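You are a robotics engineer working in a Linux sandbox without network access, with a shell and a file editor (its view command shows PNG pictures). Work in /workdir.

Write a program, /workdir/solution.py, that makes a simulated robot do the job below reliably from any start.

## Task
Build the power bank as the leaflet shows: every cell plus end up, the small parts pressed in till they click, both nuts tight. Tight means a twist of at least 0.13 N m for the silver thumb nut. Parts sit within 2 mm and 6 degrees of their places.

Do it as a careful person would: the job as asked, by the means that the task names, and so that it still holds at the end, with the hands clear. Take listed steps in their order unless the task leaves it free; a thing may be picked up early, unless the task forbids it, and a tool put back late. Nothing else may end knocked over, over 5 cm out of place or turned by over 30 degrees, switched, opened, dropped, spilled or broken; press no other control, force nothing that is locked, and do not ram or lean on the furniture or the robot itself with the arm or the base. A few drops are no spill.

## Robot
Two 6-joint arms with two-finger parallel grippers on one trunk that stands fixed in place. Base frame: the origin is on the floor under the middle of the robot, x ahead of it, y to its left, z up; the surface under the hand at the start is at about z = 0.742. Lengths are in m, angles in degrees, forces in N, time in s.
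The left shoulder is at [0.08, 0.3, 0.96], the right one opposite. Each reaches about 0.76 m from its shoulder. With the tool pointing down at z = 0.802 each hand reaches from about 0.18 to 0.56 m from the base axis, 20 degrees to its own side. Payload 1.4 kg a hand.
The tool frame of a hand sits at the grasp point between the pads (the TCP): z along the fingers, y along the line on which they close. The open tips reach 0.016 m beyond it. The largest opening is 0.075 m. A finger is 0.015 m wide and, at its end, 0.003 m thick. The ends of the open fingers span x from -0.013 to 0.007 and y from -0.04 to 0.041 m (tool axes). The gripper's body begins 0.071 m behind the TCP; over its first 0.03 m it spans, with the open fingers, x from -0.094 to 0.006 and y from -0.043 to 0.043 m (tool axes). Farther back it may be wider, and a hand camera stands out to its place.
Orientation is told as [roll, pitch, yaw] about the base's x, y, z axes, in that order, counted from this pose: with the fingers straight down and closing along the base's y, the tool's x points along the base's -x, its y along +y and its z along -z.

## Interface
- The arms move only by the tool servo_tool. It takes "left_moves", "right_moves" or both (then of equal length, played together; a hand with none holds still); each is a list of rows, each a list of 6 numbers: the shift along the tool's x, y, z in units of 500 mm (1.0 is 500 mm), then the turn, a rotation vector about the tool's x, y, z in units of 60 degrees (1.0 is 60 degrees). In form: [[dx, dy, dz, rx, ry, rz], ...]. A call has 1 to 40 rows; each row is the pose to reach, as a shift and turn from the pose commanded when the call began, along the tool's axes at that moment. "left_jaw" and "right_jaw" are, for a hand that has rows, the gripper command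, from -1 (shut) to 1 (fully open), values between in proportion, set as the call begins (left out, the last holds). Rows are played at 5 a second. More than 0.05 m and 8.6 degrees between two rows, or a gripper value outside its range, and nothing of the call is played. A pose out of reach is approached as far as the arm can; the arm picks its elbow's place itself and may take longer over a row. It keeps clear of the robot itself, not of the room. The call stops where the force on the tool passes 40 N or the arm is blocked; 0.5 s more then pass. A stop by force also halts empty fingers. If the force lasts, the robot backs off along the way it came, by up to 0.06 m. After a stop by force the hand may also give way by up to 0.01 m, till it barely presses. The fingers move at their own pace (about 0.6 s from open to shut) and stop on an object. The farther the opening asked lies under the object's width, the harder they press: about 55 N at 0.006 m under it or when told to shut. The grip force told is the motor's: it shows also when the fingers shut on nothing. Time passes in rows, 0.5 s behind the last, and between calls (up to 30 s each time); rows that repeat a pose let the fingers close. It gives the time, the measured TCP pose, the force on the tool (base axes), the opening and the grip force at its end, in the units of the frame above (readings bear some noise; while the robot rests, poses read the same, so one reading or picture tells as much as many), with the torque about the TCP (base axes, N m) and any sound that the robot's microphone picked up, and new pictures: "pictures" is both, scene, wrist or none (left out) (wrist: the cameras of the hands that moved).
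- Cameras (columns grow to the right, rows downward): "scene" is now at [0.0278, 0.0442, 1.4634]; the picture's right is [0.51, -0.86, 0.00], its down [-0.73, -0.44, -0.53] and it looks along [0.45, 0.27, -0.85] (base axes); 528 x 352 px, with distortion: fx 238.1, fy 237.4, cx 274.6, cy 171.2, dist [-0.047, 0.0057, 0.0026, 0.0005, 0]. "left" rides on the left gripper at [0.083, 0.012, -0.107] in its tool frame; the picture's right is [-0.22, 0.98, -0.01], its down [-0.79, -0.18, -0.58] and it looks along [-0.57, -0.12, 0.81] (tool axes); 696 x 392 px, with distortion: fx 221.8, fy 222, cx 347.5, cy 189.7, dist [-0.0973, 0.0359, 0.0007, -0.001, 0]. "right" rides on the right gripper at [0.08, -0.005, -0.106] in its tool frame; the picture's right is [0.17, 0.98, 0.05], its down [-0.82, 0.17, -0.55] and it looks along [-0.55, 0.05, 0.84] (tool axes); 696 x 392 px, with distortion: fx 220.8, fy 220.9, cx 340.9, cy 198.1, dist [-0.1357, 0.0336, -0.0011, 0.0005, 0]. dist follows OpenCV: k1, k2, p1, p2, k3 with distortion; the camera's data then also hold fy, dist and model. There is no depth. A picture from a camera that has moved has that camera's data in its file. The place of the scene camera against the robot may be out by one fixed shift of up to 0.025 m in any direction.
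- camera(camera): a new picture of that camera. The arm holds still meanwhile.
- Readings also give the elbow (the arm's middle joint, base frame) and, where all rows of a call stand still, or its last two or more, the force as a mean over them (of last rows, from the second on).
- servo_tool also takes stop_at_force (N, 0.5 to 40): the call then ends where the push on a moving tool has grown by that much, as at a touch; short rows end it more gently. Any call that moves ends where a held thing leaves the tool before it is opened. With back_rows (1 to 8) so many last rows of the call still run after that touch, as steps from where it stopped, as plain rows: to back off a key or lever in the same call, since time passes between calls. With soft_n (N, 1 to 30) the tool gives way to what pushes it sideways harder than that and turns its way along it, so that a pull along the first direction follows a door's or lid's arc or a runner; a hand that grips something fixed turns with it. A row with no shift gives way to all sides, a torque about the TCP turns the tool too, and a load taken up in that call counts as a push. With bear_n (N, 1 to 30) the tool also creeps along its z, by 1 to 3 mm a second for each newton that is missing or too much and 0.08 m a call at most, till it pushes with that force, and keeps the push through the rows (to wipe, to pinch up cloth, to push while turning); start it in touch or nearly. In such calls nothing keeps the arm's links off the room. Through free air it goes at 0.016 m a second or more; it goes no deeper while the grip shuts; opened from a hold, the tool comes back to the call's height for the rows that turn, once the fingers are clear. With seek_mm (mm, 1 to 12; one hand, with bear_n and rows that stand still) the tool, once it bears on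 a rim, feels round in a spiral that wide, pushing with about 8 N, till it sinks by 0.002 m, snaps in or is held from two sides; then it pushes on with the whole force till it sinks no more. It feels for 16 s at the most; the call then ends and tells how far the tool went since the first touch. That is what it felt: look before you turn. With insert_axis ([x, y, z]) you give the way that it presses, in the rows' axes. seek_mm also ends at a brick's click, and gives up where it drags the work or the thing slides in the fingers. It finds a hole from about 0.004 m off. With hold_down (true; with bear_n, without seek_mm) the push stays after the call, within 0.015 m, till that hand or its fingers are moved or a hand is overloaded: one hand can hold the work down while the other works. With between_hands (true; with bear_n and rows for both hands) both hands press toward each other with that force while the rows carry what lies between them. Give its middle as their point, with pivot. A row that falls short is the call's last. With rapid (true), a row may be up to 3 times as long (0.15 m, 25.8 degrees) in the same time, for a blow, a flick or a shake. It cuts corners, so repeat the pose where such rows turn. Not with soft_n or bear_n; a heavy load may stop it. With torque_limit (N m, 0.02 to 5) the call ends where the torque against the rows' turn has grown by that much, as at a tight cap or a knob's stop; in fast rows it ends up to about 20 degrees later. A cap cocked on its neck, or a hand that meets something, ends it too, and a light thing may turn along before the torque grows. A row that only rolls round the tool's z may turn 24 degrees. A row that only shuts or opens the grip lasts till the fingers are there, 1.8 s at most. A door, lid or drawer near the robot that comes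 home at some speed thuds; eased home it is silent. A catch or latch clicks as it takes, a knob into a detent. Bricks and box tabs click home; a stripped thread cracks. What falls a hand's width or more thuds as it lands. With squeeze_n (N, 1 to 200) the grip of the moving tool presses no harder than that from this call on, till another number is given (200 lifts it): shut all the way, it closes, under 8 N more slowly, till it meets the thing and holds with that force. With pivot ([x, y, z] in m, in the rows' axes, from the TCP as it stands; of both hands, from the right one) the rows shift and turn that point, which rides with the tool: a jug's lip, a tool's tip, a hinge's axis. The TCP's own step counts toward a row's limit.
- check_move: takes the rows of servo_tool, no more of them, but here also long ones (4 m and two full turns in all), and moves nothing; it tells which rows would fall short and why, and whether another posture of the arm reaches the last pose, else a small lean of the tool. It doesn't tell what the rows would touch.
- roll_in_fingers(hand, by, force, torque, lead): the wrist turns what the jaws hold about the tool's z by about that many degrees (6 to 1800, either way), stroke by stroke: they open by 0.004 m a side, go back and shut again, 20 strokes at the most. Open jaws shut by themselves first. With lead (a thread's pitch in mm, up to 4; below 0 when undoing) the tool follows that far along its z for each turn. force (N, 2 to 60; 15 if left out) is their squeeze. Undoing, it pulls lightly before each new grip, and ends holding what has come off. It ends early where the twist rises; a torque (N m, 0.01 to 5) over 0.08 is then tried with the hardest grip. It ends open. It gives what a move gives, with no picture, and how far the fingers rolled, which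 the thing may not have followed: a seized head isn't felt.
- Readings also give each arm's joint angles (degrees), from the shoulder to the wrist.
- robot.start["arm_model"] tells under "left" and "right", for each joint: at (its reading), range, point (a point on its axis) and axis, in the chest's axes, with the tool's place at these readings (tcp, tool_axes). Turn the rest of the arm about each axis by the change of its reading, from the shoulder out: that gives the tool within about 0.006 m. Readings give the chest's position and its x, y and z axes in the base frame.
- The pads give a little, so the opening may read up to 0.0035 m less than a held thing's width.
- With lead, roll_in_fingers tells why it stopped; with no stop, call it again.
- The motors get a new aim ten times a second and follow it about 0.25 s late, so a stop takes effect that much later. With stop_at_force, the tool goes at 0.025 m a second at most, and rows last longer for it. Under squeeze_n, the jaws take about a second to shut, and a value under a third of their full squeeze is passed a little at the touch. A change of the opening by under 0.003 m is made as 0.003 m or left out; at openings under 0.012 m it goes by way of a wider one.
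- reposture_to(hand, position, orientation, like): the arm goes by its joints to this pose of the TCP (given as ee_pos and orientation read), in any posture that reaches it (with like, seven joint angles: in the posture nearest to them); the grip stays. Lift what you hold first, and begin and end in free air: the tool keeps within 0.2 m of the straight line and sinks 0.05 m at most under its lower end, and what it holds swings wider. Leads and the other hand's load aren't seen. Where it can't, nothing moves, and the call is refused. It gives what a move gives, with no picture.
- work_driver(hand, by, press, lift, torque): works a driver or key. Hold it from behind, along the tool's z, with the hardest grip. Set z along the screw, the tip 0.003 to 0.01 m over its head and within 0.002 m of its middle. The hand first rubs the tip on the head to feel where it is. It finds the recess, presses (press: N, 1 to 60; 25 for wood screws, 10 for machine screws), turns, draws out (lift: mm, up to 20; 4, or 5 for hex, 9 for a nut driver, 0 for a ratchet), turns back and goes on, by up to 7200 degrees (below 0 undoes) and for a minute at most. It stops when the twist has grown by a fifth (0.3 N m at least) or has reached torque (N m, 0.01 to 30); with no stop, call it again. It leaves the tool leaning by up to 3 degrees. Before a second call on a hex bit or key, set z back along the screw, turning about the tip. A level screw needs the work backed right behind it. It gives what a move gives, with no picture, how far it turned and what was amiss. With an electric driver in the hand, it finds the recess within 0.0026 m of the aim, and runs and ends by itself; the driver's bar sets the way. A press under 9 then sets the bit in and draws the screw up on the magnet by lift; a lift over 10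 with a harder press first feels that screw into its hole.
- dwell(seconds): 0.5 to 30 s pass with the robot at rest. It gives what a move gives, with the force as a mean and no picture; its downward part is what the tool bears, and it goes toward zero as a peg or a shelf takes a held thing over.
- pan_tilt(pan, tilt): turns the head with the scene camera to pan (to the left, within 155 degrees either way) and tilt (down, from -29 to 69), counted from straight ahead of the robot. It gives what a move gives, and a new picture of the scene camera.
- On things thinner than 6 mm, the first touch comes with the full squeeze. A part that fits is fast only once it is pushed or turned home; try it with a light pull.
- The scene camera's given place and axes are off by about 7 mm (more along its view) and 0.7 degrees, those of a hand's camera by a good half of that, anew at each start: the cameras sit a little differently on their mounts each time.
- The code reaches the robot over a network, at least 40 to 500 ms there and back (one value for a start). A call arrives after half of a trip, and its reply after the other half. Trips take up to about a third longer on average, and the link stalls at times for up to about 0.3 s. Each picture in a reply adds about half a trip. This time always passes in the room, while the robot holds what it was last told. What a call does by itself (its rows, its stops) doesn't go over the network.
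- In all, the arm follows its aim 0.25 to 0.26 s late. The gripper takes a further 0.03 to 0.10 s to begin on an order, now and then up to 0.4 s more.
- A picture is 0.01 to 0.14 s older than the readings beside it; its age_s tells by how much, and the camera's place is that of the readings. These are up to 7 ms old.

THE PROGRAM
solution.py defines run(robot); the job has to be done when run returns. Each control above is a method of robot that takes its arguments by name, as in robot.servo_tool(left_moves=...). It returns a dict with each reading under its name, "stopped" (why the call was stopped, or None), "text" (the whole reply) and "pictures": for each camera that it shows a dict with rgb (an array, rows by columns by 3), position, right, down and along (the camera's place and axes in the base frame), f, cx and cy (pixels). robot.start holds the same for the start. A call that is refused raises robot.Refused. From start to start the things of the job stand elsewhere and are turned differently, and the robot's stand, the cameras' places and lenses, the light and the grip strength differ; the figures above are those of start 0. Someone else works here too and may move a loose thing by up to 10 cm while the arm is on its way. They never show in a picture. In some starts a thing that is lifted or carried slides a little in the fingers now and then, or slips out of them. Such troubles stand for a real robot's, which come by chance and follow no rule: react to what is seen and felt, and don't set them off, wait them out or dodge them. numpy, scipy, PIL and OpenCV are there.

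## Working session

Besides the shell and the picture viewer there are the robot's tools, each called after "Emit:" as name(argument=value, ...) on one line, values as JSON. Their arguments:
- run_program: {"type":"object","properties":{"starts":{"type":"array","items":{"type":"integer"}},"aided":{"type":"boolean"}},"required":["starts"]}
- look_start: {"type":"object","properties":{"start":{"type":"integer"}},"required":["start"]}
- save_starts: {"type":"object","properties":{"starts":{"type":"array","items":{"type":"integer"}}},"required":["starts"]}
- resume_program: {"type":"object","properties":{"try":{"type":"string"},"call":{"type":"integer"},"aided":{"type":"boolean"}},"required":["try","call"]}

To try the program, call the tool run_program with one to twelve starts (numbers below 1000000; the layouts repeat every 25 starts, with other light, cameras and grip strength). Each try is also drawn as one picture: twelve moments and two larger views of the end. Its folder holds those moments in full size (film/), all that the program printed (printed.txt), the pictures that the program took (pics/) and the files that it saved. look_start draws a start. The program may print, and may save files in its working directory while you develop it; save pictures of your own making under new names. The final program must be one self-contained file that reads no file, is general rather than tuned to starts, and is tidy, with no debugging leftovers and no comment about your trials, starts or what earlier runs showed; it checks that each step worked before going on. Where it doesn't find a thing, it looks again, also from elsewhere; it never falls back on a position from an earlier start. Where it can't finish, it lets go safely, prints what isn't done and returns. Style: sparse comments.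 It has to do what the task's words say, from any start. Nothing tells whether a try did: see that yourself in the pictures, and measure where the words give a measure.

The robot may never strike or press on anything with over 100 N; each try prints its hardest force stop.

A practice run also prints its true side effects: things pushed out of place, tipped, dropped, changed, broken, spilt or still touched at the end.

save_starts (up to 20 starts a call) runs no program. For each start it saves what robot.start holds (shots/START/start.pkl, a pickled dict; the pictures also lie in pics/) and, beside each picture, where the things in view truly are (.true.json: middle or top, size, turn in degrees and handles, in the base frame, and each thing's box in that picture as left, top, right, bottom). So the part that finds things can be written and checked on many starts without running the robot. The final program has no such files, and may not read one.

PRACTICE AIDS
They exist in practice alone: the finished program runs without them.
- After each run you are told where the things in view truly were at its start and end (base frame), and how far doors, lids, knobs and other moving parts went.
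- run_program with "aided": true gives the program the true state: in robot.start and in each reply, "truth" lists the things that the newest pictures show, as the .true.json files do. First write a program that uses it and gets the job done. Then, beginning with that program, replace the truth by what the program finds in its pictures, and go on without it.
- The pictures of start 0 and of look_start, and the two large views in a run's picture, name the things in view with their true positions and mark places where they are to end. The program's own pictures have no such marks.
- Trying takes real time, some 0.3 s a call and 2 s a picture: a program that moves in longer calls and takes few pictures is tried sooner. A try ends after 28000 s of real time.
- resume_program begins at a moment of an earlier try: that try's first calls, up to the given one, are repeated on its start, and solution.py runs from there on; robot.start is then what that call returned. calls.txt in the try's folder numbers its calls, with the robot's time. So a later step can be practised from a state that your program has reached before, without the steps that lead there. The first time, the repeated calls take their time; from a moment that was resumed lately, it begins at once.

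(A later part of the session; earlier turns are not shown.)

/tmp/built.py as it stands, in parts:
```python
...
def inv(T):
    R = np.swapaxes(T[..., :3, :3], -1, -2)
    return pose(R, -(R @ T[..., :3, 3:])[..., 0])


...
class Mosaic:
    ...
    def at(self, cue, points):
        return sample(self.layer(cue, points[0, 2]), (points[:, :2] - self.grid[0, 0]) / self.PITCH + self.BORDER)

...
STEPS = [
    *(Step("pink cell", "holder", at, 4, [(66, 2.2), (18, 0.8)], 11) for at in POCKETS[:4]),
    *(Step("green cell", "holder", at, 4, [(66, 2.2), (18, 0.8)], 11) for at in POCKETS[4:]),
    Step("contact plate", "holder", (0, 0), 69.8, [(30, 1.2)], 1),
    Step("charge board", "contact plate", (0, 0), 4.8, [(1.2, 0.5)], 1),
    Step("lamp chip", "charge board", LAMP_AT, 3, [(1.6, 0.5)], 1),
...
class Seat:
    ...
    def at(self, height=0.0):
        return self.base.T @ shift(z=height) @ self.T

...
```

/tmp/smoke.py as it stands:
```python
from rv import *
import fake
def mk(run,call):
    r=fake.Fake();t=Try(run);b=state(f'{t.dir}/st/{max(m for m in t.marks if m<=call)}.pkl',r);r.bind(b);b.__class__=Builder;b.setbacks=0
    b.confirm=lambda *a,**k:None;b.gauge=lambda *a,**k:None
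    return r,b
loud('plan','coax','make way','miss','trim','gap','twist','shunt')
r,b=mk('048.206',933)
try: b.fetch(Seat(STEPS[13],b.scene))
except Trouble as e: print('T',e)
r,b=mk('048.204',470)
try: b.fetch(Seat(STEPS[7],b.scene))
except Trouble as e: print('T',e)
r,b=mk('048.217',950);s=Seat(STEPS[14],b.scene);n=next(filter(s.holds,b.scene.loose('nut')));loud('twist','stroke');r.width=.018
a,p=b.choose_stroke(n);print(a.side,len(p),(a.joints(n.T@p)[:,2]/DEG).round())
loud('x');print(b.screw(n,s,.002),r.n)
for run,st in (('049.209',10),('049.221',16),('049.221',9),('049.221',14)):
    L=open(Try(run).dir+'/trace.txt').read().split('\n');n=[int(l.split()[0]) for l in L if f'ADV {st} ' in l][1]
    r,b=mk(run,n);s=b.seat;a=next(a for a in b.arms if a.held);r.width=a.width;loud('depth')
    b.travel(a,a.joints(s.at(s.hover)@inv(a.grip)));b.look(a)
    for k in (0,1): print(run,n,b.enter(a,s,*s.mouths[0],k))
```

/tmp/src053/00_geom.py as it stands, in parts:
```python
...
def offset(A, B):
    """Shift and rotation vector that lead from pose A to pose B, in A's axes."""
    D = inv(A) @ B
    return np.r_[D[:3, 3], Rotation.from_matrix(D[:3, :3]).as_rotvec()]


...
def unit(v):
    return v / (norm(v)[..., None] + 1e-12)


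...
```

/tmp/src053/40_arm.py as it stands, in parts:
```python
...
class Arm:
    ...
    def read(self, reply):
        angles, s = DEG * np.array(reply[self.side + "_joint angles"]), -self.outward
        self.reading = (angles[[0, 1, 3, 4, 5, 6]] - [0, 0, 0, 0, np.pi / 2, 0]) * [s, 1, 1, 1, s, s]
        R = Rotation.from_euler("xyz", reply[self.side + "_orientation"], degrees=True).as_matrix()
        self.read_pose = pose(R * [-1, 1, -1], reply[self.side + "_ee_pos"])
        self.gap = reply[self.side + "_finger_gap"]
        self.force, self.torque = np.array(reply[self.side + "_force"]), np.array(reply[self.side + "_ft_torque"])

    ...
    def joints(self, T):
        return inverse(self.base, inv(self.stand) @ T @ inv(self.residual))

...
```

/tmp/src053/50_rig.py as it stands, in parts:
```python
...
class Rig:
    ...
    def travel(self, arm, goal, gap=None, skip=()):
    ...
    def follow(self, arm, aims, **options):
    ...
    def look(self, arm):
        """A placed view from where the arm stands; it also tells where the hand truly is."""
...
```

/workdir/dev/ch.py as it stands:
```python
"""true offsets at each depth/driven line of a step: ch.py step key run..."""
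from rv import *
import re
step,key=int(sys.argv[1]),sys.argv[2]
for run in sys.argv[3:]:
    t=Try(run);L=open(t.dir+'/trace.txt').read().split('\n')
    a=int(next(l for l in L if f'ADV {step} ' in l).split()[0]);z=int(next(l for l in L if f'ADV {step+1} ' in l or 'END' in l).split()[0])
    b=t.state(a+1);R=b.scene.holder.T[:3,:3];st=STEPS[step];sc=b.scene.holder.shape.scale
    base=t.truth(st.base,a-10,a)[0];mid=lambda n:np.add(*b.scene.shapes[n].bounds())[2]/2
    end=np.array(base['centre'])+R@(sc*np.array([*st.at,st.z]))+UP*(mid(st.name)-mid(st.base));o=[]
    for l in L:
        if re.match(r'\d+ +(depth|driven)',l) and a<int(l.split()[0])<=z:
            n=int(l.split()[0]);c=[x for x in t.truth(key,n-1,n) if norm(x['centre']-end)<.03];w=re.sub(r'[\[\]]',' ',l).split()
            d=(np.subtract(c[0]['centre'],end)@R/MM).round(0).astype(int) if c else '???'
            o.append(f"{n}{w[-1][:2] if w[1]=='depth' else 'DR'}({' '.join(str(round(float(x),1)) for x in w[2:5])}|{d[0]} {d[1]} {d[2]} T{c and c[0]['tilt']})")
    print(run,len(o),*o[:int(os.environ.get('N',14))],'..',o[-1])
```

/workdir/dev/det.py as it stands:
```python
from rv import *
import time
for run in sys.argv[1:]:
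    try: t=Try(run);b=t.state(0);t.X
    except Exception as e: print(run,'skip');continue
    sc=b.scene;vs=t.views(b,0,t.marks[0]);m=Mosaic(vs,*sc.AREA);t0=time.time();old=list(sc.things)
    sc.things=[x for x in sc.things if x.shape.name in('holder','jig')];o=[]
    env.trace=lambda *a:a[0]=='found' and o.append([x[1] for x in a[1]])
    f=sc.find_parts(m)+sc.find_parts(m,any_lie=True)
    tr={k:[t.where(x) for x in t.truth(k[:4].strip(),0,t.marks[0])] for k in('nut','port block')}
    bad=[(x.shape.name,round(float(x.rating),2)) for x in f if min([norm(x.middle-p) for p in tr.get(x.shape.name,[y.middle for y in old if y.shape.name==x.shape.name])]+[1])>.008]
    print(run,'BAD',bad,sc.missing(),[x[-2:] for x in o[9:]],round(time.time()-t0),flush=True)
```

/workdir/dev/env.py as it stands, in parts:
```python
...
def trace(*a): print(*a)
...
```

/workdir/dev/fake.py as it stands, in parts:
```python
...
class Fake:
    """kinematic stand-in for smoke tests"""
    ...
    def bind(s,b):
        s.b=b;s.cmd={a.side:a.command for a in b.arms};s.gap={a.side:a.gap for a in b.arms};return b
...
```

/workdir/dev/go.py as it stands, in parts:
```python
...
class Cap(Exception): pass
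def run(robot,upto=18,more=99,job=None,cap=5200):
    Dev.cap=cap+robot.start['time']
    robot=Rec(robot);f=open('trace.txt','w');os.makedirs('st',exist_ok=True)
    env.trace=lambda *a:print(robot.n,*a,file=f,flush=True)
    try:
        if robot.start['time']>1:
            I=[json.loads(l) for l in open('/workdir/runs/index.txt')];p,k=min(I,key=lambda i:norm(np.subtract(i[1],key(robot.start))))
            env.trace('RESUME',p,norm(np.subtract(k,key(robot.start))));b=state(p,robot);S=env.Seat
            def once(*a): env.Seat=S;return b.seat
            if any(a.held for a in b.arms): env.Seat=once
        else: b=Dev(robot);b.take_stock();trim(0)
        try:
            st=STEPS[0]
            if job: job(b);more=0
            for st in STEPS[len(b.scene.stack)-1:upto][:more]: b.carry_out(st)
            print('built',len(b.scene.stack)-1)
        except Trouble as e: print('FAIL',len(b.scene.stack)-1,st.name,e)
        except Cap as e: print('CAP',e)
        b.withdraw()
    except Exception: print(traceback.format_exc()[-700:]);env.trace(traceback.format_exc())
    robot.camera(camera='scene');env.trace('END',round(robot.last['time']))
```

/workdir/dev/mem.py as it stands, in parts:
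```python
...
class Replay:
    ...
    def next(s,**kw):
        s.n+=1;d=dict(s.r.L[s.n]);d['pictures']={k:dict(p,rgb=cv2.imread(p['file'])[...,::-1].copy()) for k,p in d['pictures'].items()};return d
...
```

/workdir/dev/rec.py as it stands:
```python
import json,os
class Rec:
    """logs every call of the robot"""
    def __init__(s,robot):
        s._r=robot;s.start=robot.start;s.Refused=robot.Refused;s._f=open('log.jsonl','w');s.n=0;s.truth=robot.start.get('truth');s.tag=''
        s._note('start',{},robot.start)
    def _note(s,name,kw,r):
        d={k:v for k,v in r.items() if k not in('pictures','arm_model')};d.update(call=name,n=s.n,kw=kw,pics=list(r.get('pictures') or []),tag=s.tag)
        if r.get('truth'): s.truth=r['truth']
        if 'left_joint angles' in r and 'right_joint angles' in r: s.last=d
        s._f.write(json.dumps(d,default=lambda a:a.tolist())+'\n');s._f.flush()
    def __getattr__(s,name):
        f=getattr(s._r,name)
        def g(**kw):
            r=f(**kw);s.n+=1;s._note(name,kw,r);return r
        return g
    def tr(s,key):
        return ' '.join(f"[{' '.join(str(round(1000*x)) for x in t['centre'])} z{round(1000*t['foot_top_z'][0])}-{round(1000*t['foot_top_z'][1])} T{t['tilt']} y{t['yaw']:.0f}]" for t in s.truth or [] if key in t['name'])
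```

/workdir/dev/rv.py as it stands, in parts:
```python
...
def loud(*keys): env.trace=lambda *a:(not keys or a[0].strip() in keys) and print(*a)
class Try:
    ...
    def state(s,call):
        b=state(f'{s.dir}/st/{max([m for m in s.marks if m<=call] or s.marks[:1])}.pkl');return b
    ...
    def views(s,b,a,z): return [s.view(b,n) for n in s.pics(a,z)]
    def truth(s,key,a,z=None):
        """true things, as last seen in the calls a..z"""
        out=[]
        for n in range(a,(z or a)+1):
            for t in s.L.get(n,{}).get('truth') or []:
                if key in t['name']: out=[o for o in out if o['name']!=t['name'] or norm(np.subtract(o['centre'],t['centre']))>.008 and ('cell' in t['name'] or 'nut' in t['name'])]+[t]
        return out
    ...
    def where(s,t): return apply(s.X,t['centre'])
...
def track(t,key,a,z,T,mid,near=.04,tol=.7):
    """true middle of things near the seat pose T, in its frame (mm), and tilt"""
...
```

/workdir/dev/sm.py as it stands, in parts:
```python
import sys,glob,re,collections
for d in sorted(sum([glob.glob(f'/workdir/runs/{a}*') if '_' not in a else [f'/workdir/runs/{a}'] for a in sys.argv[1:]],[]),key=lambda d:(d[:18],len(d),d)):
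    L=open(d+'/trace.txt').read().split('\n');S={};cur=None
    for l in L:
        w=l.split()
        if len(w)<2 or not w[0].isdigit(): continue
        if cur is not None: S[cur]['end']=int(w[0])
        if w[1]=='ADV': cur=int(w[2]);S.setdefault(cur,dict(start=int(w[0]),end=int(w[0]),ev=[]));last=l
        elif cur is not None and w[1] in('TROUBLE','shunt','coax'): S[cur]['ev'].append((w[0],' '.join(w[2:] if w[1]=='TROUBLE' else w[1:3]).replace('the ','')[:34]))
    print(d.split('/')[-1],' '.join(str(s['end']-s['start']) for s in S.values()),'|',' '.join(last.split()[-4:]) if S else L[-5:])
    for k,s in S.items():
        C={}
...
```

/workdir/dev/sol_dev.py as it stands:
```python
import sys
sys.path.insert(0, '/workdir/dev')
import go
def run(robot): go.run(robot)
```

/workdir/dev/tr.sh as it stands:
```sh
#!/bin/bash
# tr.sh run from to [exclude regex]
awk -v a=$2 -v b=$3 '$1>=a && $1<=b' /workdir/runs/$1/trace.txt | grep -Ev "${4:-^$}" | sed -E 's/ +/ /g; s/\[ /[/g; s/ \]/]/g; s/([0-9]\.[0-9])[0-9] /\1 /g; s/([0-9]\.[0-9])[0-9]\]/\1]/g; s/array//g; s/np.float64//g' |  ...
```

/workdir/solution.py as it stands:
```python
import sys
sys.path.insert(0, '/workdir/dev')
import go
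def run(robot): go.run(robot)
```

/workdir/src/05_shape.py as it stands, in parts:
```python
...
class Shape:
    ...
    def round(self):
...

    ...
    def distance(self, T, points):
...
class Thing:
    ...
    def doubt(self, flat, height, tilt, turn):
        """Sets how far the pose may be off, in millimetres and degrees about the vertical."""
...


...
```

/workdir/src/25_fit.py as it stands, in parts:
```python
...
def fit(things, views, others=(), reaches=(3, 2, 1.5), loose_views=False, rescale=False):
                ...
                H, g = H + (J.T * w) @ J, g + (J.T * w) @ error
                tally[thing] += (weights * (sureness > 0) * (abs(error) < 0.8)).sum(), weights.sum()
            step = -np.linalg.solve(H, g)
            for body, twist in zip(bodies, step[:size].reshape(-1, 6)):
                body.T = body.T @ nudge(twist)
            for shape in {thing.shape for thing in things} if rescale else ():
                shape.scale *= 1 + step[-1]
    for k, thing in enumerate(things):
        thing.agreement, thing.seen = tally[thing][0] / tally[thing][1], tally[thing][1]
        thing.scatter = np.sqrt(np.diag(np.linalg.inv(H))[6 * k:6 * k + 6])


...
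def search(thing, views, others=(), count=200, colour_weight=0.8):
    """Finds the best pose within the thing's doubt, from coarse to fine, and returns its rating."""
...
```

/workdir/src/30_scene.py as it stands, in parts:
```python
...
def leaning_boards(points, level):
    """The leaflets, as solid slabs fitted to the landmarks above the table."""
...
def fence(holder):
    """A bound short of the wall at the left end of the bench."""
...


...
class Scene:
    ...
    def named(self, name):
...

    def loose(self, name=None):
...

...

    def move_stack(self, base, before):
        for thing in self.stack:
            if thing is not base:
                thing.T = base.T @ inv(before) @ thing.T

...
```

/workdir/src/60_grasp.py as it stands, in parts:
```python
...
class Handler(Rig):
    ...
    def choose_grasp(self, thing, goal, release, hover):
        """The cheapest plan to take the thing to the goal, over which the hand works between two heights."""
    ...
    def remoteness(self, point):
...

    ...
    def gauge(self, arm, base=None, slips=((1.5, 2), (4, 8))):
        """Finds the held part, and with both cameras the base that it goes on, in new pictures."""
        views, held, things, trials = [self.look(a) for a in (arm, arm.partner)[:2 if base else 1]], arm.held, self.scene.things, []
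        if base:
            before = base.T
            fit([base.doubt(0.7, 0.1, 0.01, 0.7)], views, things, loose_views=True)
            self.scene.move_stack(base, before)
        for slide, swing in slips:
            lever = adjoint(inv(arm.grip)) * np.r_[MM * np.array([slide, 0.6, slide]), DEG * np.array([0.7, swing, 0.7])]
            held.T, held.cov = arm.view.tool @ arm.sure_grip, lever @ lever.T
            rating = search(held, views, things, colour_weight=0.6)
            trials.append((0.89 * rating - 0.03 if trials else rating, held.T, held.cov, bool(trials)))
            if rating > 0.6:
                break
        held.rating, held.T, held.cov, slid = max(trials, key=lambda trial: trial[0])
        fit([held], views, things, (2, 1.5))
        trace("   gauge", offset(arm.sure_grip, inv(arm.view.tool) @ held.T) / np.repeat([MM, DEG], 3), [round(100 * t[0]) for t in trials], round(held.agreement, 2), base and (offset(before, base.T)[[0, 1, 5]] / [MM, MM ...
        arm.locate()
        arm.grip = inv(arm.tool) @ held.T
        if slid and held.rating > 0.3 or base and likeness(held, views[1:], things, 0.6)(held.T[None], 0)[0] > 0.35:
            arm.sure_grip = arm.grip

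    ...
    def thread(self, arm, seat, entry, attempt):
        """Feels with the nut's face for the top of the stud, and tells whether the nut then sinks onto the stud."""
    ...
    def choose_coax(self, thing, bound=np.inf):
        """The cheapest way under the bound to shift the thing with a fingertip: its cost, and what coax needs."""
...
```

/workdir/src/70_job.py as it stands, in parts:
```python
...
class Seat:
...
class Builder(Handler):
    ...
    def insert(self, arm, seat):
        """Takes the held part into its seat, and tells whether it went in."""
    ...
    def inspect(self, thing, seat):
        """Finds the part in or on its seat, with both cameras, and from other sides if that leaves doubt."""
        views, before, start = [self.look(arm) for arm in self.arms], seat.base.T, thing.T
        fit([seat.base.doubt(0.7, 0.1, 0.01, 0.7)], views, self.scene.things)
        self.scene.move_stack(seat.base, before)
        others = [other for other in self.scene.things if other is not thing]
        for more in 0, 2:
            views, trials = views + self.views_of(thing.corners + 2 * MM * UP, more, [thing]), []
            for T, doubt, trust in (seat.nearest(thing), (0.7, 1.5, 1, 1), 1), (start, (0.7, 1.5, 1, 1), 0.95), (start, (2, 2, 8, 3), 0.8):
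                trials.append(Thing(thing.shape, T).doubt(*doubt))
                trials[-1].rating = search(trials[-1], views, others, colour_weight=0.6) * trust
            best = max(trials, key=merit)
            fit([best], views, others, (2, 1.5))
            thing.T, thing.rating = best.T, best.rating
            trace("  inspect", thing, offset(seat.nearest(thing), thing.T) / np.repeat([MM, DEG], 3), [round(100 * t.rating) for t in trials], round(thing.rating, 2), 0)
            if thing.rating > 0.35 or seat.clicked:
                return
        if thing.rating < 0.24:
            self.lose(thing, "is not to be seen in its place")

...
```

```bash
cd /workdir && python - <<'E'
import sys
sys.path.insert(0,'dev'); from ed import *
sub('''        if base:
            before = base.T
            fit([base.doubt(0.7, 0.1, 0.01, 0.7)], views, things, loose_views=True)
            self.scene.move_stack(base, before)
''','''        if base:
            before = base.T  # dev
            self.scene.track(base, views, loose_views=True)
''')
sub('''        views, before, start = [self.look(arm) for arm in self.arms], seat.base.T, thing.T
        fit([seat.base.doubt(0.7, 0.1, 0.01, 0.7)], views, self.scene.things)
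        self.scene.move_stack(seat.base, before)
''','''        views, start = [self.look(arm) for arm in self.arms], thing.T
        self.scene.track(seat.base, views)
''')
sub('''    def move_stack(self, base, before):
''','''    def track(self, base, views, **options):
        """Finds a part of the stack anew, farther afield if it is not about where it was, and moves the rest with it."""
        before, others = base.T, [thing for thing in self.things if thing is not base]
        fit([base.doubt(0.7, 0.1, 0.01, 0.7)], views, others, **options)
        if base.agreement < 0.5:
            rival = Thing(base.shape, before).doubt(10, 0.1, 0.01, 7)
            search(rival, views, others, 800)
            fit([rival.doubt(1, 0.1, 0.01, 1)], views, others)
            trace("   astray", offset(before, rival.T)[[0, 1, 5]] / [MM, MM, DEG], round(base.agreement, 2), round(rival.agreement, 2))
            if rival.agreement > max(base.agreement + 0.15, 0.45):
                base.T = rival.T
''')
sub("thing.agreement, thing.seen = tally[thing][0] / tally[thing][1], tally[thing][1]","thing.agreement = np.divide(*tally[thing])")
E
grep -n "move_stack\|\.seen\b" src/*.py dev/*.py | head
dev/r <<'E'
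loud('astray')
for run,n0,ns in (('053.310',1143,(1147,1173,1212,1234,1276,1324)),('053.301',0,()),):
    if not ns: continue
    t=Try(run);b=t.state(n0);s=b.scene;base=s.named('top plate')[0]
    for n in ns:
        vs=t.views(b,n-4,n+1);vs=[[v for v in vs if v.side==h][-1:] for h in('left','right')];vs=sum(vs,[])
        T=base.T;s.track(base,vs,loose_views=True);print(n,len(vs),round(base.agreement,2),(offset(T,base.T)[[0,1,5]]/[MM,MM,DEG]).round(1),[(t.where(x)-base.middle)/MM for x in t.truth('top',n-4,n+1)][:1])
E
```

```text
1147 2 0.84 [-0.2 -0.  -0.1] [array([ 0.33,  0.33, -0.84])]
1173 2 0.54 [ 0.6 -2.9 -0.9] [array([ 3.16,  1.28, -0.34])]
   astray [-25.75  13.29 -19.92] 0.16 0.29
1212 2 0.16 [ 0.4 -0.4 -0.6] [array([ 7.42, 25.57,  4.68])]
   astray [ -8.2    1.04 -16.8 ] 0.21 0.42
1234 2 0.21 [ 0.5  1.  -0.7] [array([ 9.3 , 22.82,  4.69])]
   astray [ -8.18   4.3  -25.87] 0.16 0.26
1276 2 0.16 [0.5 0.1 0.5] [array([12.18, 24.14,  4.71])]
   astray [-23.52  12.49 -22.64] 0.15 0.22
1324 2 0.15 [-0.3  0.3  0.1] [array([10.92, 23.89,  4.73])]
```

```bash
cd /workdir && grep -n "def state" -A6 dev/rv.py; sed -n 60,200p src/30_scene.py | cut -c1-200
```

```text
11:    def state(s,call):
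12-        b=state(f'{s.dir}/st/{max([m for m in s.marks if m<=call] or s.marks[:1])}.pkl');return b
13-    def pics(s,a,z): return [n for n in range(a,z+1) if n in s.L and set(s.L[n]['pictures'])-{'scene'} and s.L[n]['call']=='camera']
14-    def view(s,b,n):
15-        d=s.L[n];a=next(a for a in b.arms if a.side in d['pictures']);p=dict(d['pictures'][a.side]);p['rgb']=cv2.imread(p['file'])[...,::-1].copy()
16-        for x in b.arms: x.read(d)
17-        a.view=None;a.picture=lambda:View(p,a.calibration,a.reading,a.gap);v=b.look(a);del a.picture;v.n,v.side=n,a.side;return v
            weight = np.atleast_3d(weight * (view.room(uv) > 0))
            votes, total = votes + weight * np.atleast_3d(values(view, uv)), total + weight
        return votes / total

    def layer(self, cue, z):
        z = round(z / (4 * MM)) * 4 * MM
        if (cue, z) not in self.maps:
            if cue in COLOURS:
                layer = self.blend(z, lambda view, uv: view.shows(cue, uv), 2)[..., 0]
            else:
                tone = np.log(self.blend(z, lambda view, uv: sample(view.rgb, uv) / view.calibration.white.astype("f"), 4) + 0.2)
                slope = cv2.Scharr(tone, -1, 1, 0, scale=1 / 32) + 1j * cv2.Scharr(tone, -1, 0, 1, scale=1 / 32)
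                layer = (slope ** 2).sum(2) / ((abs(slope) ** 2).sum(2) + 0.002)
            self.maps[cue, z] = np.pad(layer, self.BORDER)
            if len(self.maps) > 30:
                self.maps.popitem(last=False)
        self.maps.move_to_end((cue, z))
        return self.maps[cue, z]

    def at(self, cue, points):
        return sample(self.layer(cue, points[0, 2]), (points[:, :2] - self.grid[0, 0]) / self.PITCH + self.BORDER)

    def share(self, cue, points, weights=None):
        rows, columns = self.grid.shape[:2]
        cells = (points[:, :2] / self.PITCH).round().astype(int) + self.BORDER
        parts = (self.layer(cue, z)[v:v + rows, u:u + columns] for (u, v), z in zip(cells, points[:, 2]))
        return sum(parts if weights is None else map(np.multiply, parts, weights.tolist())).real / len(points)

    def candidates(self, shape, rests, count):
        """The likeliest poses of the shape, which lies as in one of the rests, turned about the vertical."""
        best, which, poses = np.zeros(self.grid.shape[:2], "f"), np.zeros(self.grid.shape[:2], int), []
        for rest in rests:
            spots = {colour: points for colour, points in shape.spots_seen(rest, rest[:3, 3] + UP).items() if colour != "dim"}
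            edges, tangents, weights = shape.edges_seen(rest, rest[:3, 3] + 0.2 * UP)
            few = np.s_[::len(edges) // 40 + 1]
            turns = 1 if shape.round and abs(rest[2, 2]) > 0.9 else 24 if Thing(shape, rest).radius < 0.03 else 60
            for angle in np.arange(turns if spots else 0) * 2 * np.pi / turns:
                T = spin(2, angle) @ rest
                shares = [self.share(colour, apply(T, points)) + 0.1 for colour, points in spots.items()]
                score = np.prod(shares, axis=0) ** (1 / len(shares)) - 0.1
                normals = tangents[few] @ T[:3, :3].T @ [1j, 1, 0]
                score *= 0.1 + np.maximum(self.share("edges", apply(T, edges[few]), normals ** 2 * weights[few] / weights.mean()), 0)
                which[score > best], best = len(poses), np.maximum(best, score)
                poses.append(T)
        v, u = np.nonzero((best == cv2.dilate(best, np.ones((9, 9)))) & (best > max(0.02, 0.2 * best.max())))
        cells = sorted(zip(v, u), key=best.__getitem__, reverse=True)[:count]
        return [Thing(shape, shift(*self.grid[cell]) @ poses[which[cell]], best[cell]) for cell in cells]


def resting(shape, R, z):
    return pose(R, (*-(R @ shape.bounds().mean(0))[:2], z + shape.reach(-R[2])))


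def merit(thing):
    return thing.rating * (1 if thing.upright else 0.9)


class Scene:
    """The table, the holder, the parts and what else stands about."""

    AREA = (0.1, -0.7), (0.85, 0.85)

    def __init__(self, views):
        self.views, self.shapes = list(views), make_shapes()
        self.things, self.risers, self.mistaken = [], [], []
        self.level, self.landmarks = rough_alignment(views), Landmarks()
        self.add_landmarks(views, UP, self.level + np.arange(-0.02, 0.036, 0.002))
        stand = about(np.array([0.5, 0, self.level]), table_tilt(self.landmarks.points))
        self.landmarks = Landmarks()
        for _, own in itertools.groupby(views, lambda view: view.calibration):
            find_fingers(list(own))
        for view in views:
            view.T, view.calibration.stand = stand @ view.T, stand
            view.mask_hand(2)
        self.add_landmarks(views, UP, self.level + np.arange(-0.02, 0.036, 0.002))
        facing = rot(2, -12 * DEG) @ rot(1, -55 * DEG) @ UP
        self.add_landmarks(views, facing, facing @ [0.75, 0, self.level] + np.arange(-0.15, 0.15, 0.003))
        self.boards = leaning_boards(self.landmarks.points, self.level)
        balance_white(views, self.level)

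    def add_landmarks(self, views, normal, depths):
        for view in views:
            nearest = sorted(self.views, key=lambda other: norm(other.eye - view.eye))
            self.landmarks.extend(view, nearest[1:11], normal, depths)
        for _ in range(2):
            self.landmarks.refine(self.views)

    def named(self, name):
        return [thing for thing in self.things if thing.shape.name == name]

    def loose(self, name=None):
        return [t for t in self.things if t.shape.name in ([name] if name else PARTS) and t not in self.stack]

    def clearance(self, balls, skip=(), table=True, room=0.03):
        if table:
            heights = balls @ [0, 0, 1, -1] - self.level
            low = balls[heights < room + 0.02]
            to_clutter = self.clutter.query(low[:, :3], distance_upper_bound=0.08)[0] - low[:, 3] - 0.01
            room = min(heights.min(), to_clutter.min(initial=room))
        for thing in self.things + self.boards + self.risers:
            near = balls[norm(balls[:, :3] - thing.middle) - balls[:, 3] < thing.radius + room]
            if len(near) and thing not in skip:
                room = min(room, (thing.shape.distance(thing.T, near[:, :3]) - near[:, 3]).min())
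        return room

    def inside(self, points, skip):
        hit = np.zeros(points.shape[:-1], bool)
        for thing in {*self.things, *self.boards, *self.risers} - {skip}:
            near = norm(points - thing.middle) < thing.radius
            hit[near] |= thing.shape.distance(thing.T, points[near]) < 0
        return hit

    def free_spots(self, thing):
        """Places on the bare table and on the risers where the thing may be set down."""
        room = max(thing.shape.bounds()[1, :2]) * 0.8
        cells = np.argwhere(self.bare[::8, ::8] > room) * 8 * Mosaic.PITCH
        places = [(*(self.AREA[0] + cell[::-1]), self.level) for cell in cells]
        places = [p for p in places if self.clearance(np.array([[*p, 0]]) + [0, 0, 0.01, 0], [thing], False, 1) > room + 0.015]
        places += [riser.T[:3, 3] for riser in self.risers if min(riser.radius / thing.radius, 1) > 0.3
                   and self.clearance(moved(riser.T, np.zeros((1, 4))), [thing, riser], False, 1) > 0.02]
        return pose(p=np.reshape(places, (-1, 3)))

    def map_table(self, mosaic):
        """Notes the bare table about the work, the risers, and where unknown things lie."""
        table, mat = (mosaic.share(colour, np.array([[0, 0, self.level]])) for colour in ("table", "mat"))
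        bare = (table > 0.6).astype(np.uint8)
        cells = [(thing.corners[:, :2] - self.AREA[0]) / mosaic.PITCH for thing in self.things]
        known = cv2.fillConvexPoly(0 * bare, cv2.convexHull(np.concatenate(cells).astype(np.int32)), 1)
        known = cv2.distanceTransform(1 - known, cv2.DIST_L2, 3) * mosaic.PITCH < 0.1
        self.bare = cv2.distanceTransform(bare * known, cv2.DIST_L2, 3) * mosaic.PITCH
        self.risers = [Thing(Shape("riser").solid(-9, 0, *1.15 * thing.shape.bounds()[1, :2] / MM), thing.T)
                       for thing in self.things if thing.T[2, 3] > self.level + 7 * MM and thing.shape.name in ON_RISERS]
        points = mosaic.grid[::4, ::4][cv2.blur(table + mat, (5, 5))[::4, ::4] < 0.25]
        points = np.c_[points, np.full(len(points), self.level + 0.01)]
        self.note_clutter(points[apply(inv(self.holder.T), points)[:, 0] > 0.25])

    def note_clutter(self, points):
        self.clutter = cKDTree(points[np.min([t.shape.distance(t.T, points) for t in self.things], axis=0) > 0.03])

    def track(self, base, views, **options):
        """Finds a part of the stack anew, farther afield if it is not about where it was, and moves the rest with it."""
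```

```bash
cd /workdir && (timeout 550 python dev/det.py 053.300 053.301 053.303 053.304 053.306 053.307 > /tmp/d1.txt 2>&1 &  timeout 550 python dev/det.py 053.309 053.310 053.315 053.319 053.320 053.323 > /tmp/d2.txt 2>&1; wait; cat /tmp/d1.txt /tmp/d2.txt | cut -c1-220)
```

```text
053.300 BAD [] {} [[61], [40, 23], [45, 17]] 46
053.301 BAD [] {} [[47, 20], [56, 28], [32, 23]] 46
053.303 BAD [] {} [[61, 23], [60, 14], [41, 17], [54]] 56
053.304 BAD [] {} [[60, 19], [55, 26], [41, 18]] 51
053.306 BAD [] {} [[58], [56, 14], [39, 17]] 44
053.307 BAD [] {} [[64, 21], [49, 13], [51, 24]] 36
053.309 BAD [('button', 0.36)] {} [[36, 22], [57, 12], [37, 9], [32, -2]] 58
053.310 BAD [] {} [[50, 27], [54, 15], [36, 17]] 46
053.315 BAD [] {} [[76, 18], [53, 31], [32, 24]] 50
053.319 BAD [] {} [[71, 18], [41, 31], [36, 24]] 50
053.320 BAD [] {} [[63, 20], [61, 12], [41, 18]] 43
053.323 BAD [] {} [[57, 20], [58, 18], [45, 30]] 37
```

```bash
cd /workdir && cat > /tmp/cx.py <<'E'
import time
ims=[]
for arg in sys.argv[1:]:
    run,n,name=arg.split(':');n=int(n);t=Try(run);b=t.state(n);s=b.scene;b.setbacks=1
    s.boards=leaning_boards(s.landmarks.points,s.level)+[fence(s.holder)]
    x=max(s.loose(name),key=lambda x:b.remoteness(x.middle));t0=time.time();g=b.choose_grasp(x,x.T,MM,MM);r=b.choose_coax(x)
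    print(arg,'grasp',round(g.cost,1),'to board',[round(float(k.shape.distance(k.T,x.corners).min())/MM) for k in s.boards])
    if len(r)==1: print(arg,r);continue
    c,arm,tools,end,f=r;way=unit((end-x.T)[:3,3])
    print('  ',round(b.remoteness(x.middle),3),'cost',round(c,1),arm.side,((end-x.T)[:2,3]/MM).round(),f,'way in tool',(way@tools[0,:3,:3]).round(2),'lean',round(np.arccos(-tools[0,2,2])/DEG),(arm.joints(tools[0])/DEG).round(),round(b.remoteness(end[:3,3]),3),round(time.time()-t0),flush=True)
E
(dev/r "053.319:654:port block" "049.219:639:port block"  < /tmp/cx.py > /tmp/d1.txt 2>&1 & dev/r "053.300:543:port block" "048.200:0:port block" < /tmp/cx.py > /tmp/d2.txt 2>&1; wait; cat /tmp/d1.txt /tmp/d2.txt); sed -n 361,392p runs/053_start319/trace.txt | cut -c1-170
```

```text
053.319:654:port block grasp inf to board [-3, 277, 736]
   0.675 cost 24.0 left [-39. -22.] 2.5 way in tool [-0.78 -0.53 -0.32] lean 44 [-24.  73.  53.  11.   6.  83.] 0.647 6
049.219:639:port block grasp 3.0 to board [271, 99, 994]
   0.548 cost 5.8 right [-17.  10.] 1.2 way in tool [-0.25  0.95 -0.16] lean 21 [  8.  67.  52.  42.  -8. -64.] 0.526 3
053.300:543:port block grasp inf to board [31, 301, 723]
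   0.689 cost 9.2 left [-46. -46.] 1.2 way in tool [-0.56 -0.7  -0.45] lean 54 [-27.  84.  36.   8. -13.  50.] 0.648 3
048.200:0:port block grasp inf to board [31, 298, 725]
   0.689 cost 11.9 left [-23. -87.] 1.2 way in tool [ 0.99  0.13 -0.07] lean 44 [ -19.   76.   49.   12.   -6. -101.] 0.653 5
654 ADV 11 port block t 1609 cpu 149
654 plan port block [687.14  51.02 741.4 ] None inf None
654 make way inf
654 TROUBLE no hand can take the port block 
654 ADV 11 port block t 1609 cpu 261
661  lies port block [(14, 69, 182), (10, 64, 164), (11, 64, 162), (173, 44, 35), (15, 69, 181), (15, 69, 181), (15, 69, 182)]
661 review port block [687.52  51.42 741.51] 1 0.69
661 ADV 11 port block t 1667 cpu 263
661 plan port block [687.52  51.42 741.51] None inf None
661 make way 13.5
661 coax port block left [ 66.71  13.67 -16.22   0.     0.     0.  ] [-24.07  75.75  43.66  23.52   7.87  96.47] 38 0.628
665    miss [-1.44 -0.96 -2.29] 0.8 8
672 ADV 11 port block t 1701 cpu 270
679  lies port block [(177, 18, 0), (176, 17, 0), (87, 14, 0), (90, 14, 0), (149, 33, 18), (155, 23, 5), (75, 16, 0)]
679 review port block [693.31 115.35 753.82] -1 0.33
679 TROUBLE the port block was not what it seemed 
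679 ADV 11 port block t 1730 cpu 275
692  lies port block [(1, 58, 191), (1, 57, 184), (1, 57, 184), (89, 26, 23), (1, 58, 191), (1, 57, 184), (1, 57, 184)]
692  lies port block [(91, 23, 15), (91, 22, 10), (177, 22, 6), (91, 19, 2), (102, 17, 0), (90, 23, 15), (173, 22, 5)]
692 found [(port block, 58), (port block, 15)]
692 ADV 11 port block t 1795 cpu 282
699  lies port block [(1, 54, 130), (1, 54, 129), (1, 54, 129), (179, 28, 13), (1, 54, 130), (1, 54, 129), (1, 54, 129)]
699 review port block [681.78  53.62 739.91] 1 0.54
699 ADV 11 port block t 1824 cpu 284
699 plan port block [681.78  53.62 739.91] None inf None
699 make way 6.9
699 coax port block left [-4.33 19.52  0.32  0.    0.    0.  ] [-20.97  74.12  47.34  20.33  16.81  86.44] 41 0.65
705    miss [-2.24 -0.22 -2.36] 0.9 12
712 ADV 11 port block t 1868 cpu 290
718  lies port block [(91, 26, 11), (179, 27, 10), (89, 23, 8), (179, 25, 8), (90, 25, 9), (165, 34, 21), (86, 18, 0)]
718 review port block [657.66  56.65 741.94] -1 0.34
718 ADV 11 port block t 1889 cpu 292
```

```bash
cd /workdir && python dev/sm.py 053 2>&1 | cut -c1-330; dev/r < /tmp/smoke.py 2>&1 | tail -22 | cut -c1-150
```

```text
053_start300 63 40 38 38 37 42 36 73 33 42 56 58 48 38 86 182 53 53 | t 2713 cpu 152
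   11 coax port @543
053_start301 51 64 41 64 52 55 37 39 128 333 | t 3015 cpu 312
   9 charge board is no longer where it @580; top plate was not what it seemed @601,658; lamp chip was not what it seemed @609; port block was not what it seemed @623; dome was not what it seemed @748,777,869..x4; button was not what it seemed @767; no hand can take charge board @905
053_start303 99 42 88 77 59 95 117 88 76 58 97 65 71 46 141 276 | t 4168 cpu 367
   2 pink cell has moved @190
   3 shunt pink @274
   4 green cell has moved @355
   5 green cell has moved @414
   7 green cell has moved @625
   8 shunt contact @710
   9 shunt charge @786
   10 shunt lamp @844
   14 nut has moved @1128,1191
   15 nut has moved @1266; coax nut @1273; nut was not what it seemed @1292,1312,1330; shunt dome @1384,1441,1478..x5; shunt button @1410,1513; right arm fell short @1538
053_start304 168 176 59 49 51 82 44 50 32 31 45 33 219 51 145 95 46 68 | t 3832 cpu 215
   5 green cell slipped out of fingers @561
   12 sleeve was not caught well @894; hand does not get to sleeve @931,979; shunt sleeve @931,1009; sleeve has moved @935,947; coax sleeve @979
   13 shunt top @1084
   16 right arm fell short @1404
053_start306 77 50 57 47 70 42 53 44 78 72 45 34 91 85 115 296 | t 3691 cpu 335
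   8 coax contact @485; shunt contact @511
   9 shunt charge @563
   13 shunt top @805
   15 coax nut @1005,1129,1152; nut was not what it seemed @1024,1039,1058..x4; shunt nut @1114,1295; hand does not get to nut @1129; nut was not caught well @1244; nut has moved @1298
053_start307 180 72 58 40 42 41 71 33 42 29 50 35 80 39 105 404 | t 3626 cpu 355
   15 nut is not to be seen in its place @1012; nut was not what it seemed @1029,1084,1103..x7
053_start309 88 53 54 41 90 83 61 59 56 43 49 64 197 125 222 262 159 | t 5352 cpu 378
   0 dome was not what it seemed @52
   1 pink cell has moved @137
   2 pink cell has moved @190
   4 green cell has moved @284,293
   5 green cell has moved @374
   6 green cell has moved @458
   9 right arm fell short @644
   12 shunt sleeve @786; sleeve was not caught well @826,852
   13 shunt top @983,1000; hand does not get to top plate @1000
   16 shunt button @1592; coax button @1619; button was not what it seemed @1642
053_start310 77 38 47 79 256 56 49 79 146 65 50 32 49 55 595 | t 4636 cpu 404
   0 nut was not what it seemed @62
   5 green cell has moved @546,556
   7 green cell slipped out of fingers @657; nut was not what it seemed @681
   8 shunt contact @726,763,810; contact plate was not caught well @738,788; nut was not what it seemed @763,810
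   9 shunt charge @872
   13 shunt top @1068
   14 left arm fell short @1142; nut is not to be seen in its place @1412,1583; nut was not what it seemed @1431,1436,1500..x6; shunt nut @1663; nut was not caught well @1673
053_start315 68 44 48 46 58 62 64 65 49 148 45 74 64 59 156 228 136 45 | t 4315 cpu 212
   7 green cell has moved @438
   9 charge board was not caught well @571,601
   13 shunt top @880; top plate has moved @901
053_start319 58 41 40 64 75 44 56 115 32 36 48 308 | t 2509 cpu 405
   4 green cell slipped out of fingers @259
   7 shunt green @423,458
   11 no hand can take port block @654; coax port @661,699; port block was not what it seemed @679,749; shunt port @718,768,829..x4; port block was not caught well @730,778,853..x4
053_start320 73 95 102 67 62 49 61 61 85 35 56 38 52 92 289 199 51 52 | t 4818 cpu 196
   1 pink cell slipped out of fingers @133
   8 shunt contact @615
   13 coax top @881; shunt top @902
053_start323 55 39 72 59 67 74 37 42 82 113 56 37 67 92 111 220 66 56 | t 3779 cpu 320
   8 contact plate was not caught well @500
   9 shunt charge @572; charge board has moved @606; coax charge @616
   13 coax top @845; shunt top @867
   15 coax nut @1048; shunt nut @1066
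shunt green cell left 3.6 [401.55  44.16 756.73] -0.0
   miss [2.1  0.3  0.13] 1.4 0
   miss [ 0.37  0.05 -0.01] 0.2 0
  gap 17.5 18.2
right 33 [56. 58. 59. 61. 62. 63. 65. 66. 67. 68. 69. 70. 70. 71. 71. 71. 71. 71. 71. 71. 70. 70. 69. 68. 67. 66. 65. 63. 62. 60. 59. 58. 56.]
False 1487
   depth [-0.86  1.08 -4.45  0.32  0.36 -0.  ] [0 0 0] stir
049.209 713 True
   depth [-10.04  14.02 -31.93   3.86   3.18   0.42] [0 0 0] hook
049.209 713 True
   depth [-13.24  -7.81 -20.58  -2.23   3.42   0.29] [0 0 0] hook
049.221 1204 False
   depth [ -1.76  -2.22 -10.38  -1.18   0.89   0.01] [0 0 0] seek
049.221 1204 True
   depth [-0.58 -1.22 -4.49 -0.57  0.25  0.  ] [0 0 0] stir
049.221 727 True
   depth [ -8.46 -12.24 -21.35  -3.08   2.14   0.06] [0 0 0] hook
049.221 727 True
   depth [-10.93  -4.5  -19.51  -1.12   3.32  -0.09] [0 0 0] hook
049.221 995 False
   depth [ -2.45   0.78 -10.17   0.4    1.4    0.01] [0 0 0] seek
049.221 995 True
```

```bash
cd /workdir && W=150 dev/tr.sh 053_start301 440 640 "trim|miss|lies" | head -60; python dev/ch.py 9 charge 053.301 2>&1 | head -30 | cut -c1-200
```

```text
441 depth [-0.0 0.7 -4.2 0.3 0.1 -0.1] [-4.8 -1.4 -0.3] stir
444 gauge [-2.7 -1.2 0.4 -0.7 2.4 0.0] [65] 0.8 (([-0.05, 0.18, 0.0]), 0.69, [42, 63], (0.27))
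444 driven 2.6 11.0 2.4
448 inspect green cell [-0.8 0.0 0.4 0.0 0.2 -1.] [64, 42, 38] 0.6 0
448 ADV 7 green cell t 1192 cpu 105
448 ADV 8 contact plate t 1192 cpu 105
448 plan contact plate [645.2 173.7 744.2] left 7.5 35
452 seen [0.2 -0.1 0.5] 0.6 0.9 58
463 sunk [-2.3 0.3 -4.6]
464 seen [-0.4 -0.7 -0.0] 0.0 0.1 16
466 gap 45.1 45.0
467 gauge [-0.4 -0.1 -0.2 -0.3 0.6 1.0] [42] 0.6 None
467 ADV 8 contact plate t 1248 cpu 106
474 gauge [-3.9 -0.1 0.4 -0.9 8.2 -0.1] [47, 46] 0.8 (([-0.44, -0.52, 0.5]), 0.7, [276, 113], (0.4))
484 depth [-1.1 0.3 4.7 1.0 0.3 -0.0] [-3.4 0.4 5.4] stir
487 depth [-4.1 -0.4 4.8 0.6 1. -0.2] [-3.3 1. 2.7] stir
492 gauge [-3.6 -0.0 -3.9 0.7 4.1 -0.3] [46, 43] 0.7 (([-0.19, -1.42, -0.1]), 0.33, [261, 114], (0.39))
502 depth [-1.1 1.8 3.5 0.0 0.2 -0.2] [-1.9 0.5 5.1] stir
505 depth [4.7 8.9 -8.6 0.2 0.6 0.6] [-3.2 1.3 2.8] stir
511 gauge [0.4 0.0 1.6 0.8 3.6 0.1] [45, 45] 0.7 (([0.1 , 0.52, -0.8]), 0.27, [272, 66], (0.37))
517 depth [9.4 5.8 -9.4 0.2 -0.0 0.7] [-0.6 0.8 2.8] stir
521 depth [7.4 6.1 -7.6 0.2 0.9 0.5] [-1.5 0.1 1.7] stir
526 gauge [-0.9 0.0 2.5 1.7 0.6 0.3] [39, 31] 0.6 (([-0.24, -0.62, 0.8]), 0.71, [261, 97], (0.34))
538 depth [-0.0 -2.6 -3.4 -3.0 2.0 -0.2] [-7.2 1.8 0.1] stir
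541 depth [-1.9 -1.7 -4.3 -3.2 2.5 -0.1] [1.1 0.1 -0.3] stir
548 gauge [-1.3 0.1 3.4 0.3 -1.8 0.4] [37, 32] 0.8 (([0.11, 0.34, 0.1]), 0.74, [263, 73], (0.32))
566 depth [0.1 -1.2 -3.2 -2.0 0.0 -0.4] [-2.7 1.1 -0.2] stir
572 gauge [-0.4 0.0 4.1 -0.8 3.0 0.1] [56, 49] 0.8 (([-0.23, -0.04, -0.4]), 0.63, [264, 118], (0.4))
572 driven 1.9 2.3 6.4
576 inspect contact plate [0.3 -0.0 1.2 -1.9 1.0 -0.1] [45, 43, 39] 0.4 0
576 ADV 8 contact plate t 1566 cpu 117
576 ADV 9 charge board t 1566 cpu 117
576 plan charge board [572.5 190.6 743.2] left 2.5 15
580 seen [1.7 1.4 -0.3] 0.0 0.1 65
580 TROUBLE the charge board is no longer where it was 
580 ADV 9 charge board t 1590 cpu 118
593 found [(charge board, 10), (charge board, 8)]
593 found [(charge board, 18), (charge board, 14)]
593 ADV 9 charge board t 1653 cpu 126
601 review top plate [535.6 361.7 745.9] 1 0.23
601 TROUBLE the top plate was not what it seemed 
601 ADV 9 charge board t 1696 cpu 128
609 review lamp chip [575.0 60.0 751.4] 0 0.02
609 TROUBLE the lamp chip was not what it seemed 
609 ADV 9 charge board t 1737 cpu 131
615 review button [426.9 58.7 734.5] 1 0.32
615 ADV 9 charge board t 1756 cpu 133
623 review port block [331.5 158.9 735.7] 1 0.26
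623 TROUBLE the port block was not what it seemed 
623 ADV 9 charge board t 1795 cpu 135
636 found [(top plate, 18), (top plate, 14)]
636 found [(charge board, 6), (charge board, 5)]
636 found [(lamp chip, 24), (lamp chip, 20)]
636 found [(port block, 61), (port block, 30)]
636 found [(top plate, 46), (top plate, 37)]
636 found [(charge board, 11), (charge board, 7)]
636 found [(lamp chip, 31), (lamp chip, 25)]
636 ADV 9 charge board t 1862 cpu 159
Traceback (most recent call last):
  File "/workdir/dev/ch.py", line 16, in <module>
    print(run,len(o),*o[:int(os.environ.get('N',14))],'..',o[-1])
                                                           ~^^^^
IndexError: list index out of range
```

```bash
cd /workdir && dev/r <<'E' 2>&1 | tail -22 | cut -c1-150
import fake
def mk(run,call):
    r=fake.Fake();t=Try(run);b=state(f'{t.dir}/st/{max(m for m in t.marks if m<=call)}.pkl',r);r.bind(b);b.__class__=Builder;b.setbacks=0
    b.confirm=lambda *a,**k:None;b.gauge=lambda *a,**k:None
    return r,b
for run,st in (('049.221',14),):
    L=open(Try(run).dir+'/trace.txt').read().split('\n');n=[int(l.split()[0]) for l in L if f'ADV {st} ' in l][1]
    r,b=mk(run,n);s=Seat(STEPS[st],b.scene);s.T=b.seat.T;a=next(a for a in b.arms if a.held);r.width=a.width;loud('depth')
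    b.travel(a,a.joints(s.at(s.hover)@inv(a.grip)));b.look(a)
    for k in (0,1): print(run,n,b.thread(a,s,s.mouths[0,0],k))
    lower=b.lower;b.lower=lambda arm,touch,h:b.follow(arm,[touch]*3)
    for k in (0,1): print(run,n,b.thread(a,s,s.mouths[0,0],k))
E
sed -i 's/cap=5200/cap=6800/' dev/go.py; cp dev/sol_dev.py solution.py; rm -rf /tmp/src054; cp -r src /tmp/src054; python dev/build.py; df -h /workdir | tail -1
```

```text
   depth [  2.38  -0.47 -10.25   0.4    1.4    0.01] [0 0 0] thread
   depth [ 3.12 -0.14 -0.25  0.27  0.99  0.09] [0 0 0] thread
049.221 995 False
   depth [ -7.32   2.04 -10.09   0.41   1.41   0.01] [0 0 0] thread
   depth [-6.52  2.34 -0.05  0.27  0.99  0.09] [0 0 0] thread
049.221 995 False
   depth [ 4.78 -1.23 -0.02  0.    0.01  0.  ] [0 0 0] thread
   depth [ 5.24 -0.81  9.76 -0.11 -0.33  0.08] [0 0 0] thread
   depth [-0.06  0.02 -0.04  0.    0.01  0.  ] [0 0 0] thread
   depth [-2.15  0.69 -8.94  0.35  1.23  0.01] [0 0 0] thread
049.221 995 True
   depth [-4.9   1.27 -0.02  0.    0.01  0.  ] [0 0 0] thread
   depth [-4.37  1.66  9.84 -0.11 -0.35  0.08] [0 0 0] thread
   depth [-0.   -0.05 -0.03  0.    0.01  0.  ] [0 0 0] thread
   depth [-2.09  0.62 -8.94  0.35  1.23  0.01] [0 0 0] thread
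049.221 995 True
2801 lines; longest 150 
/dev/vda        252G   25G   57G  31% /
```

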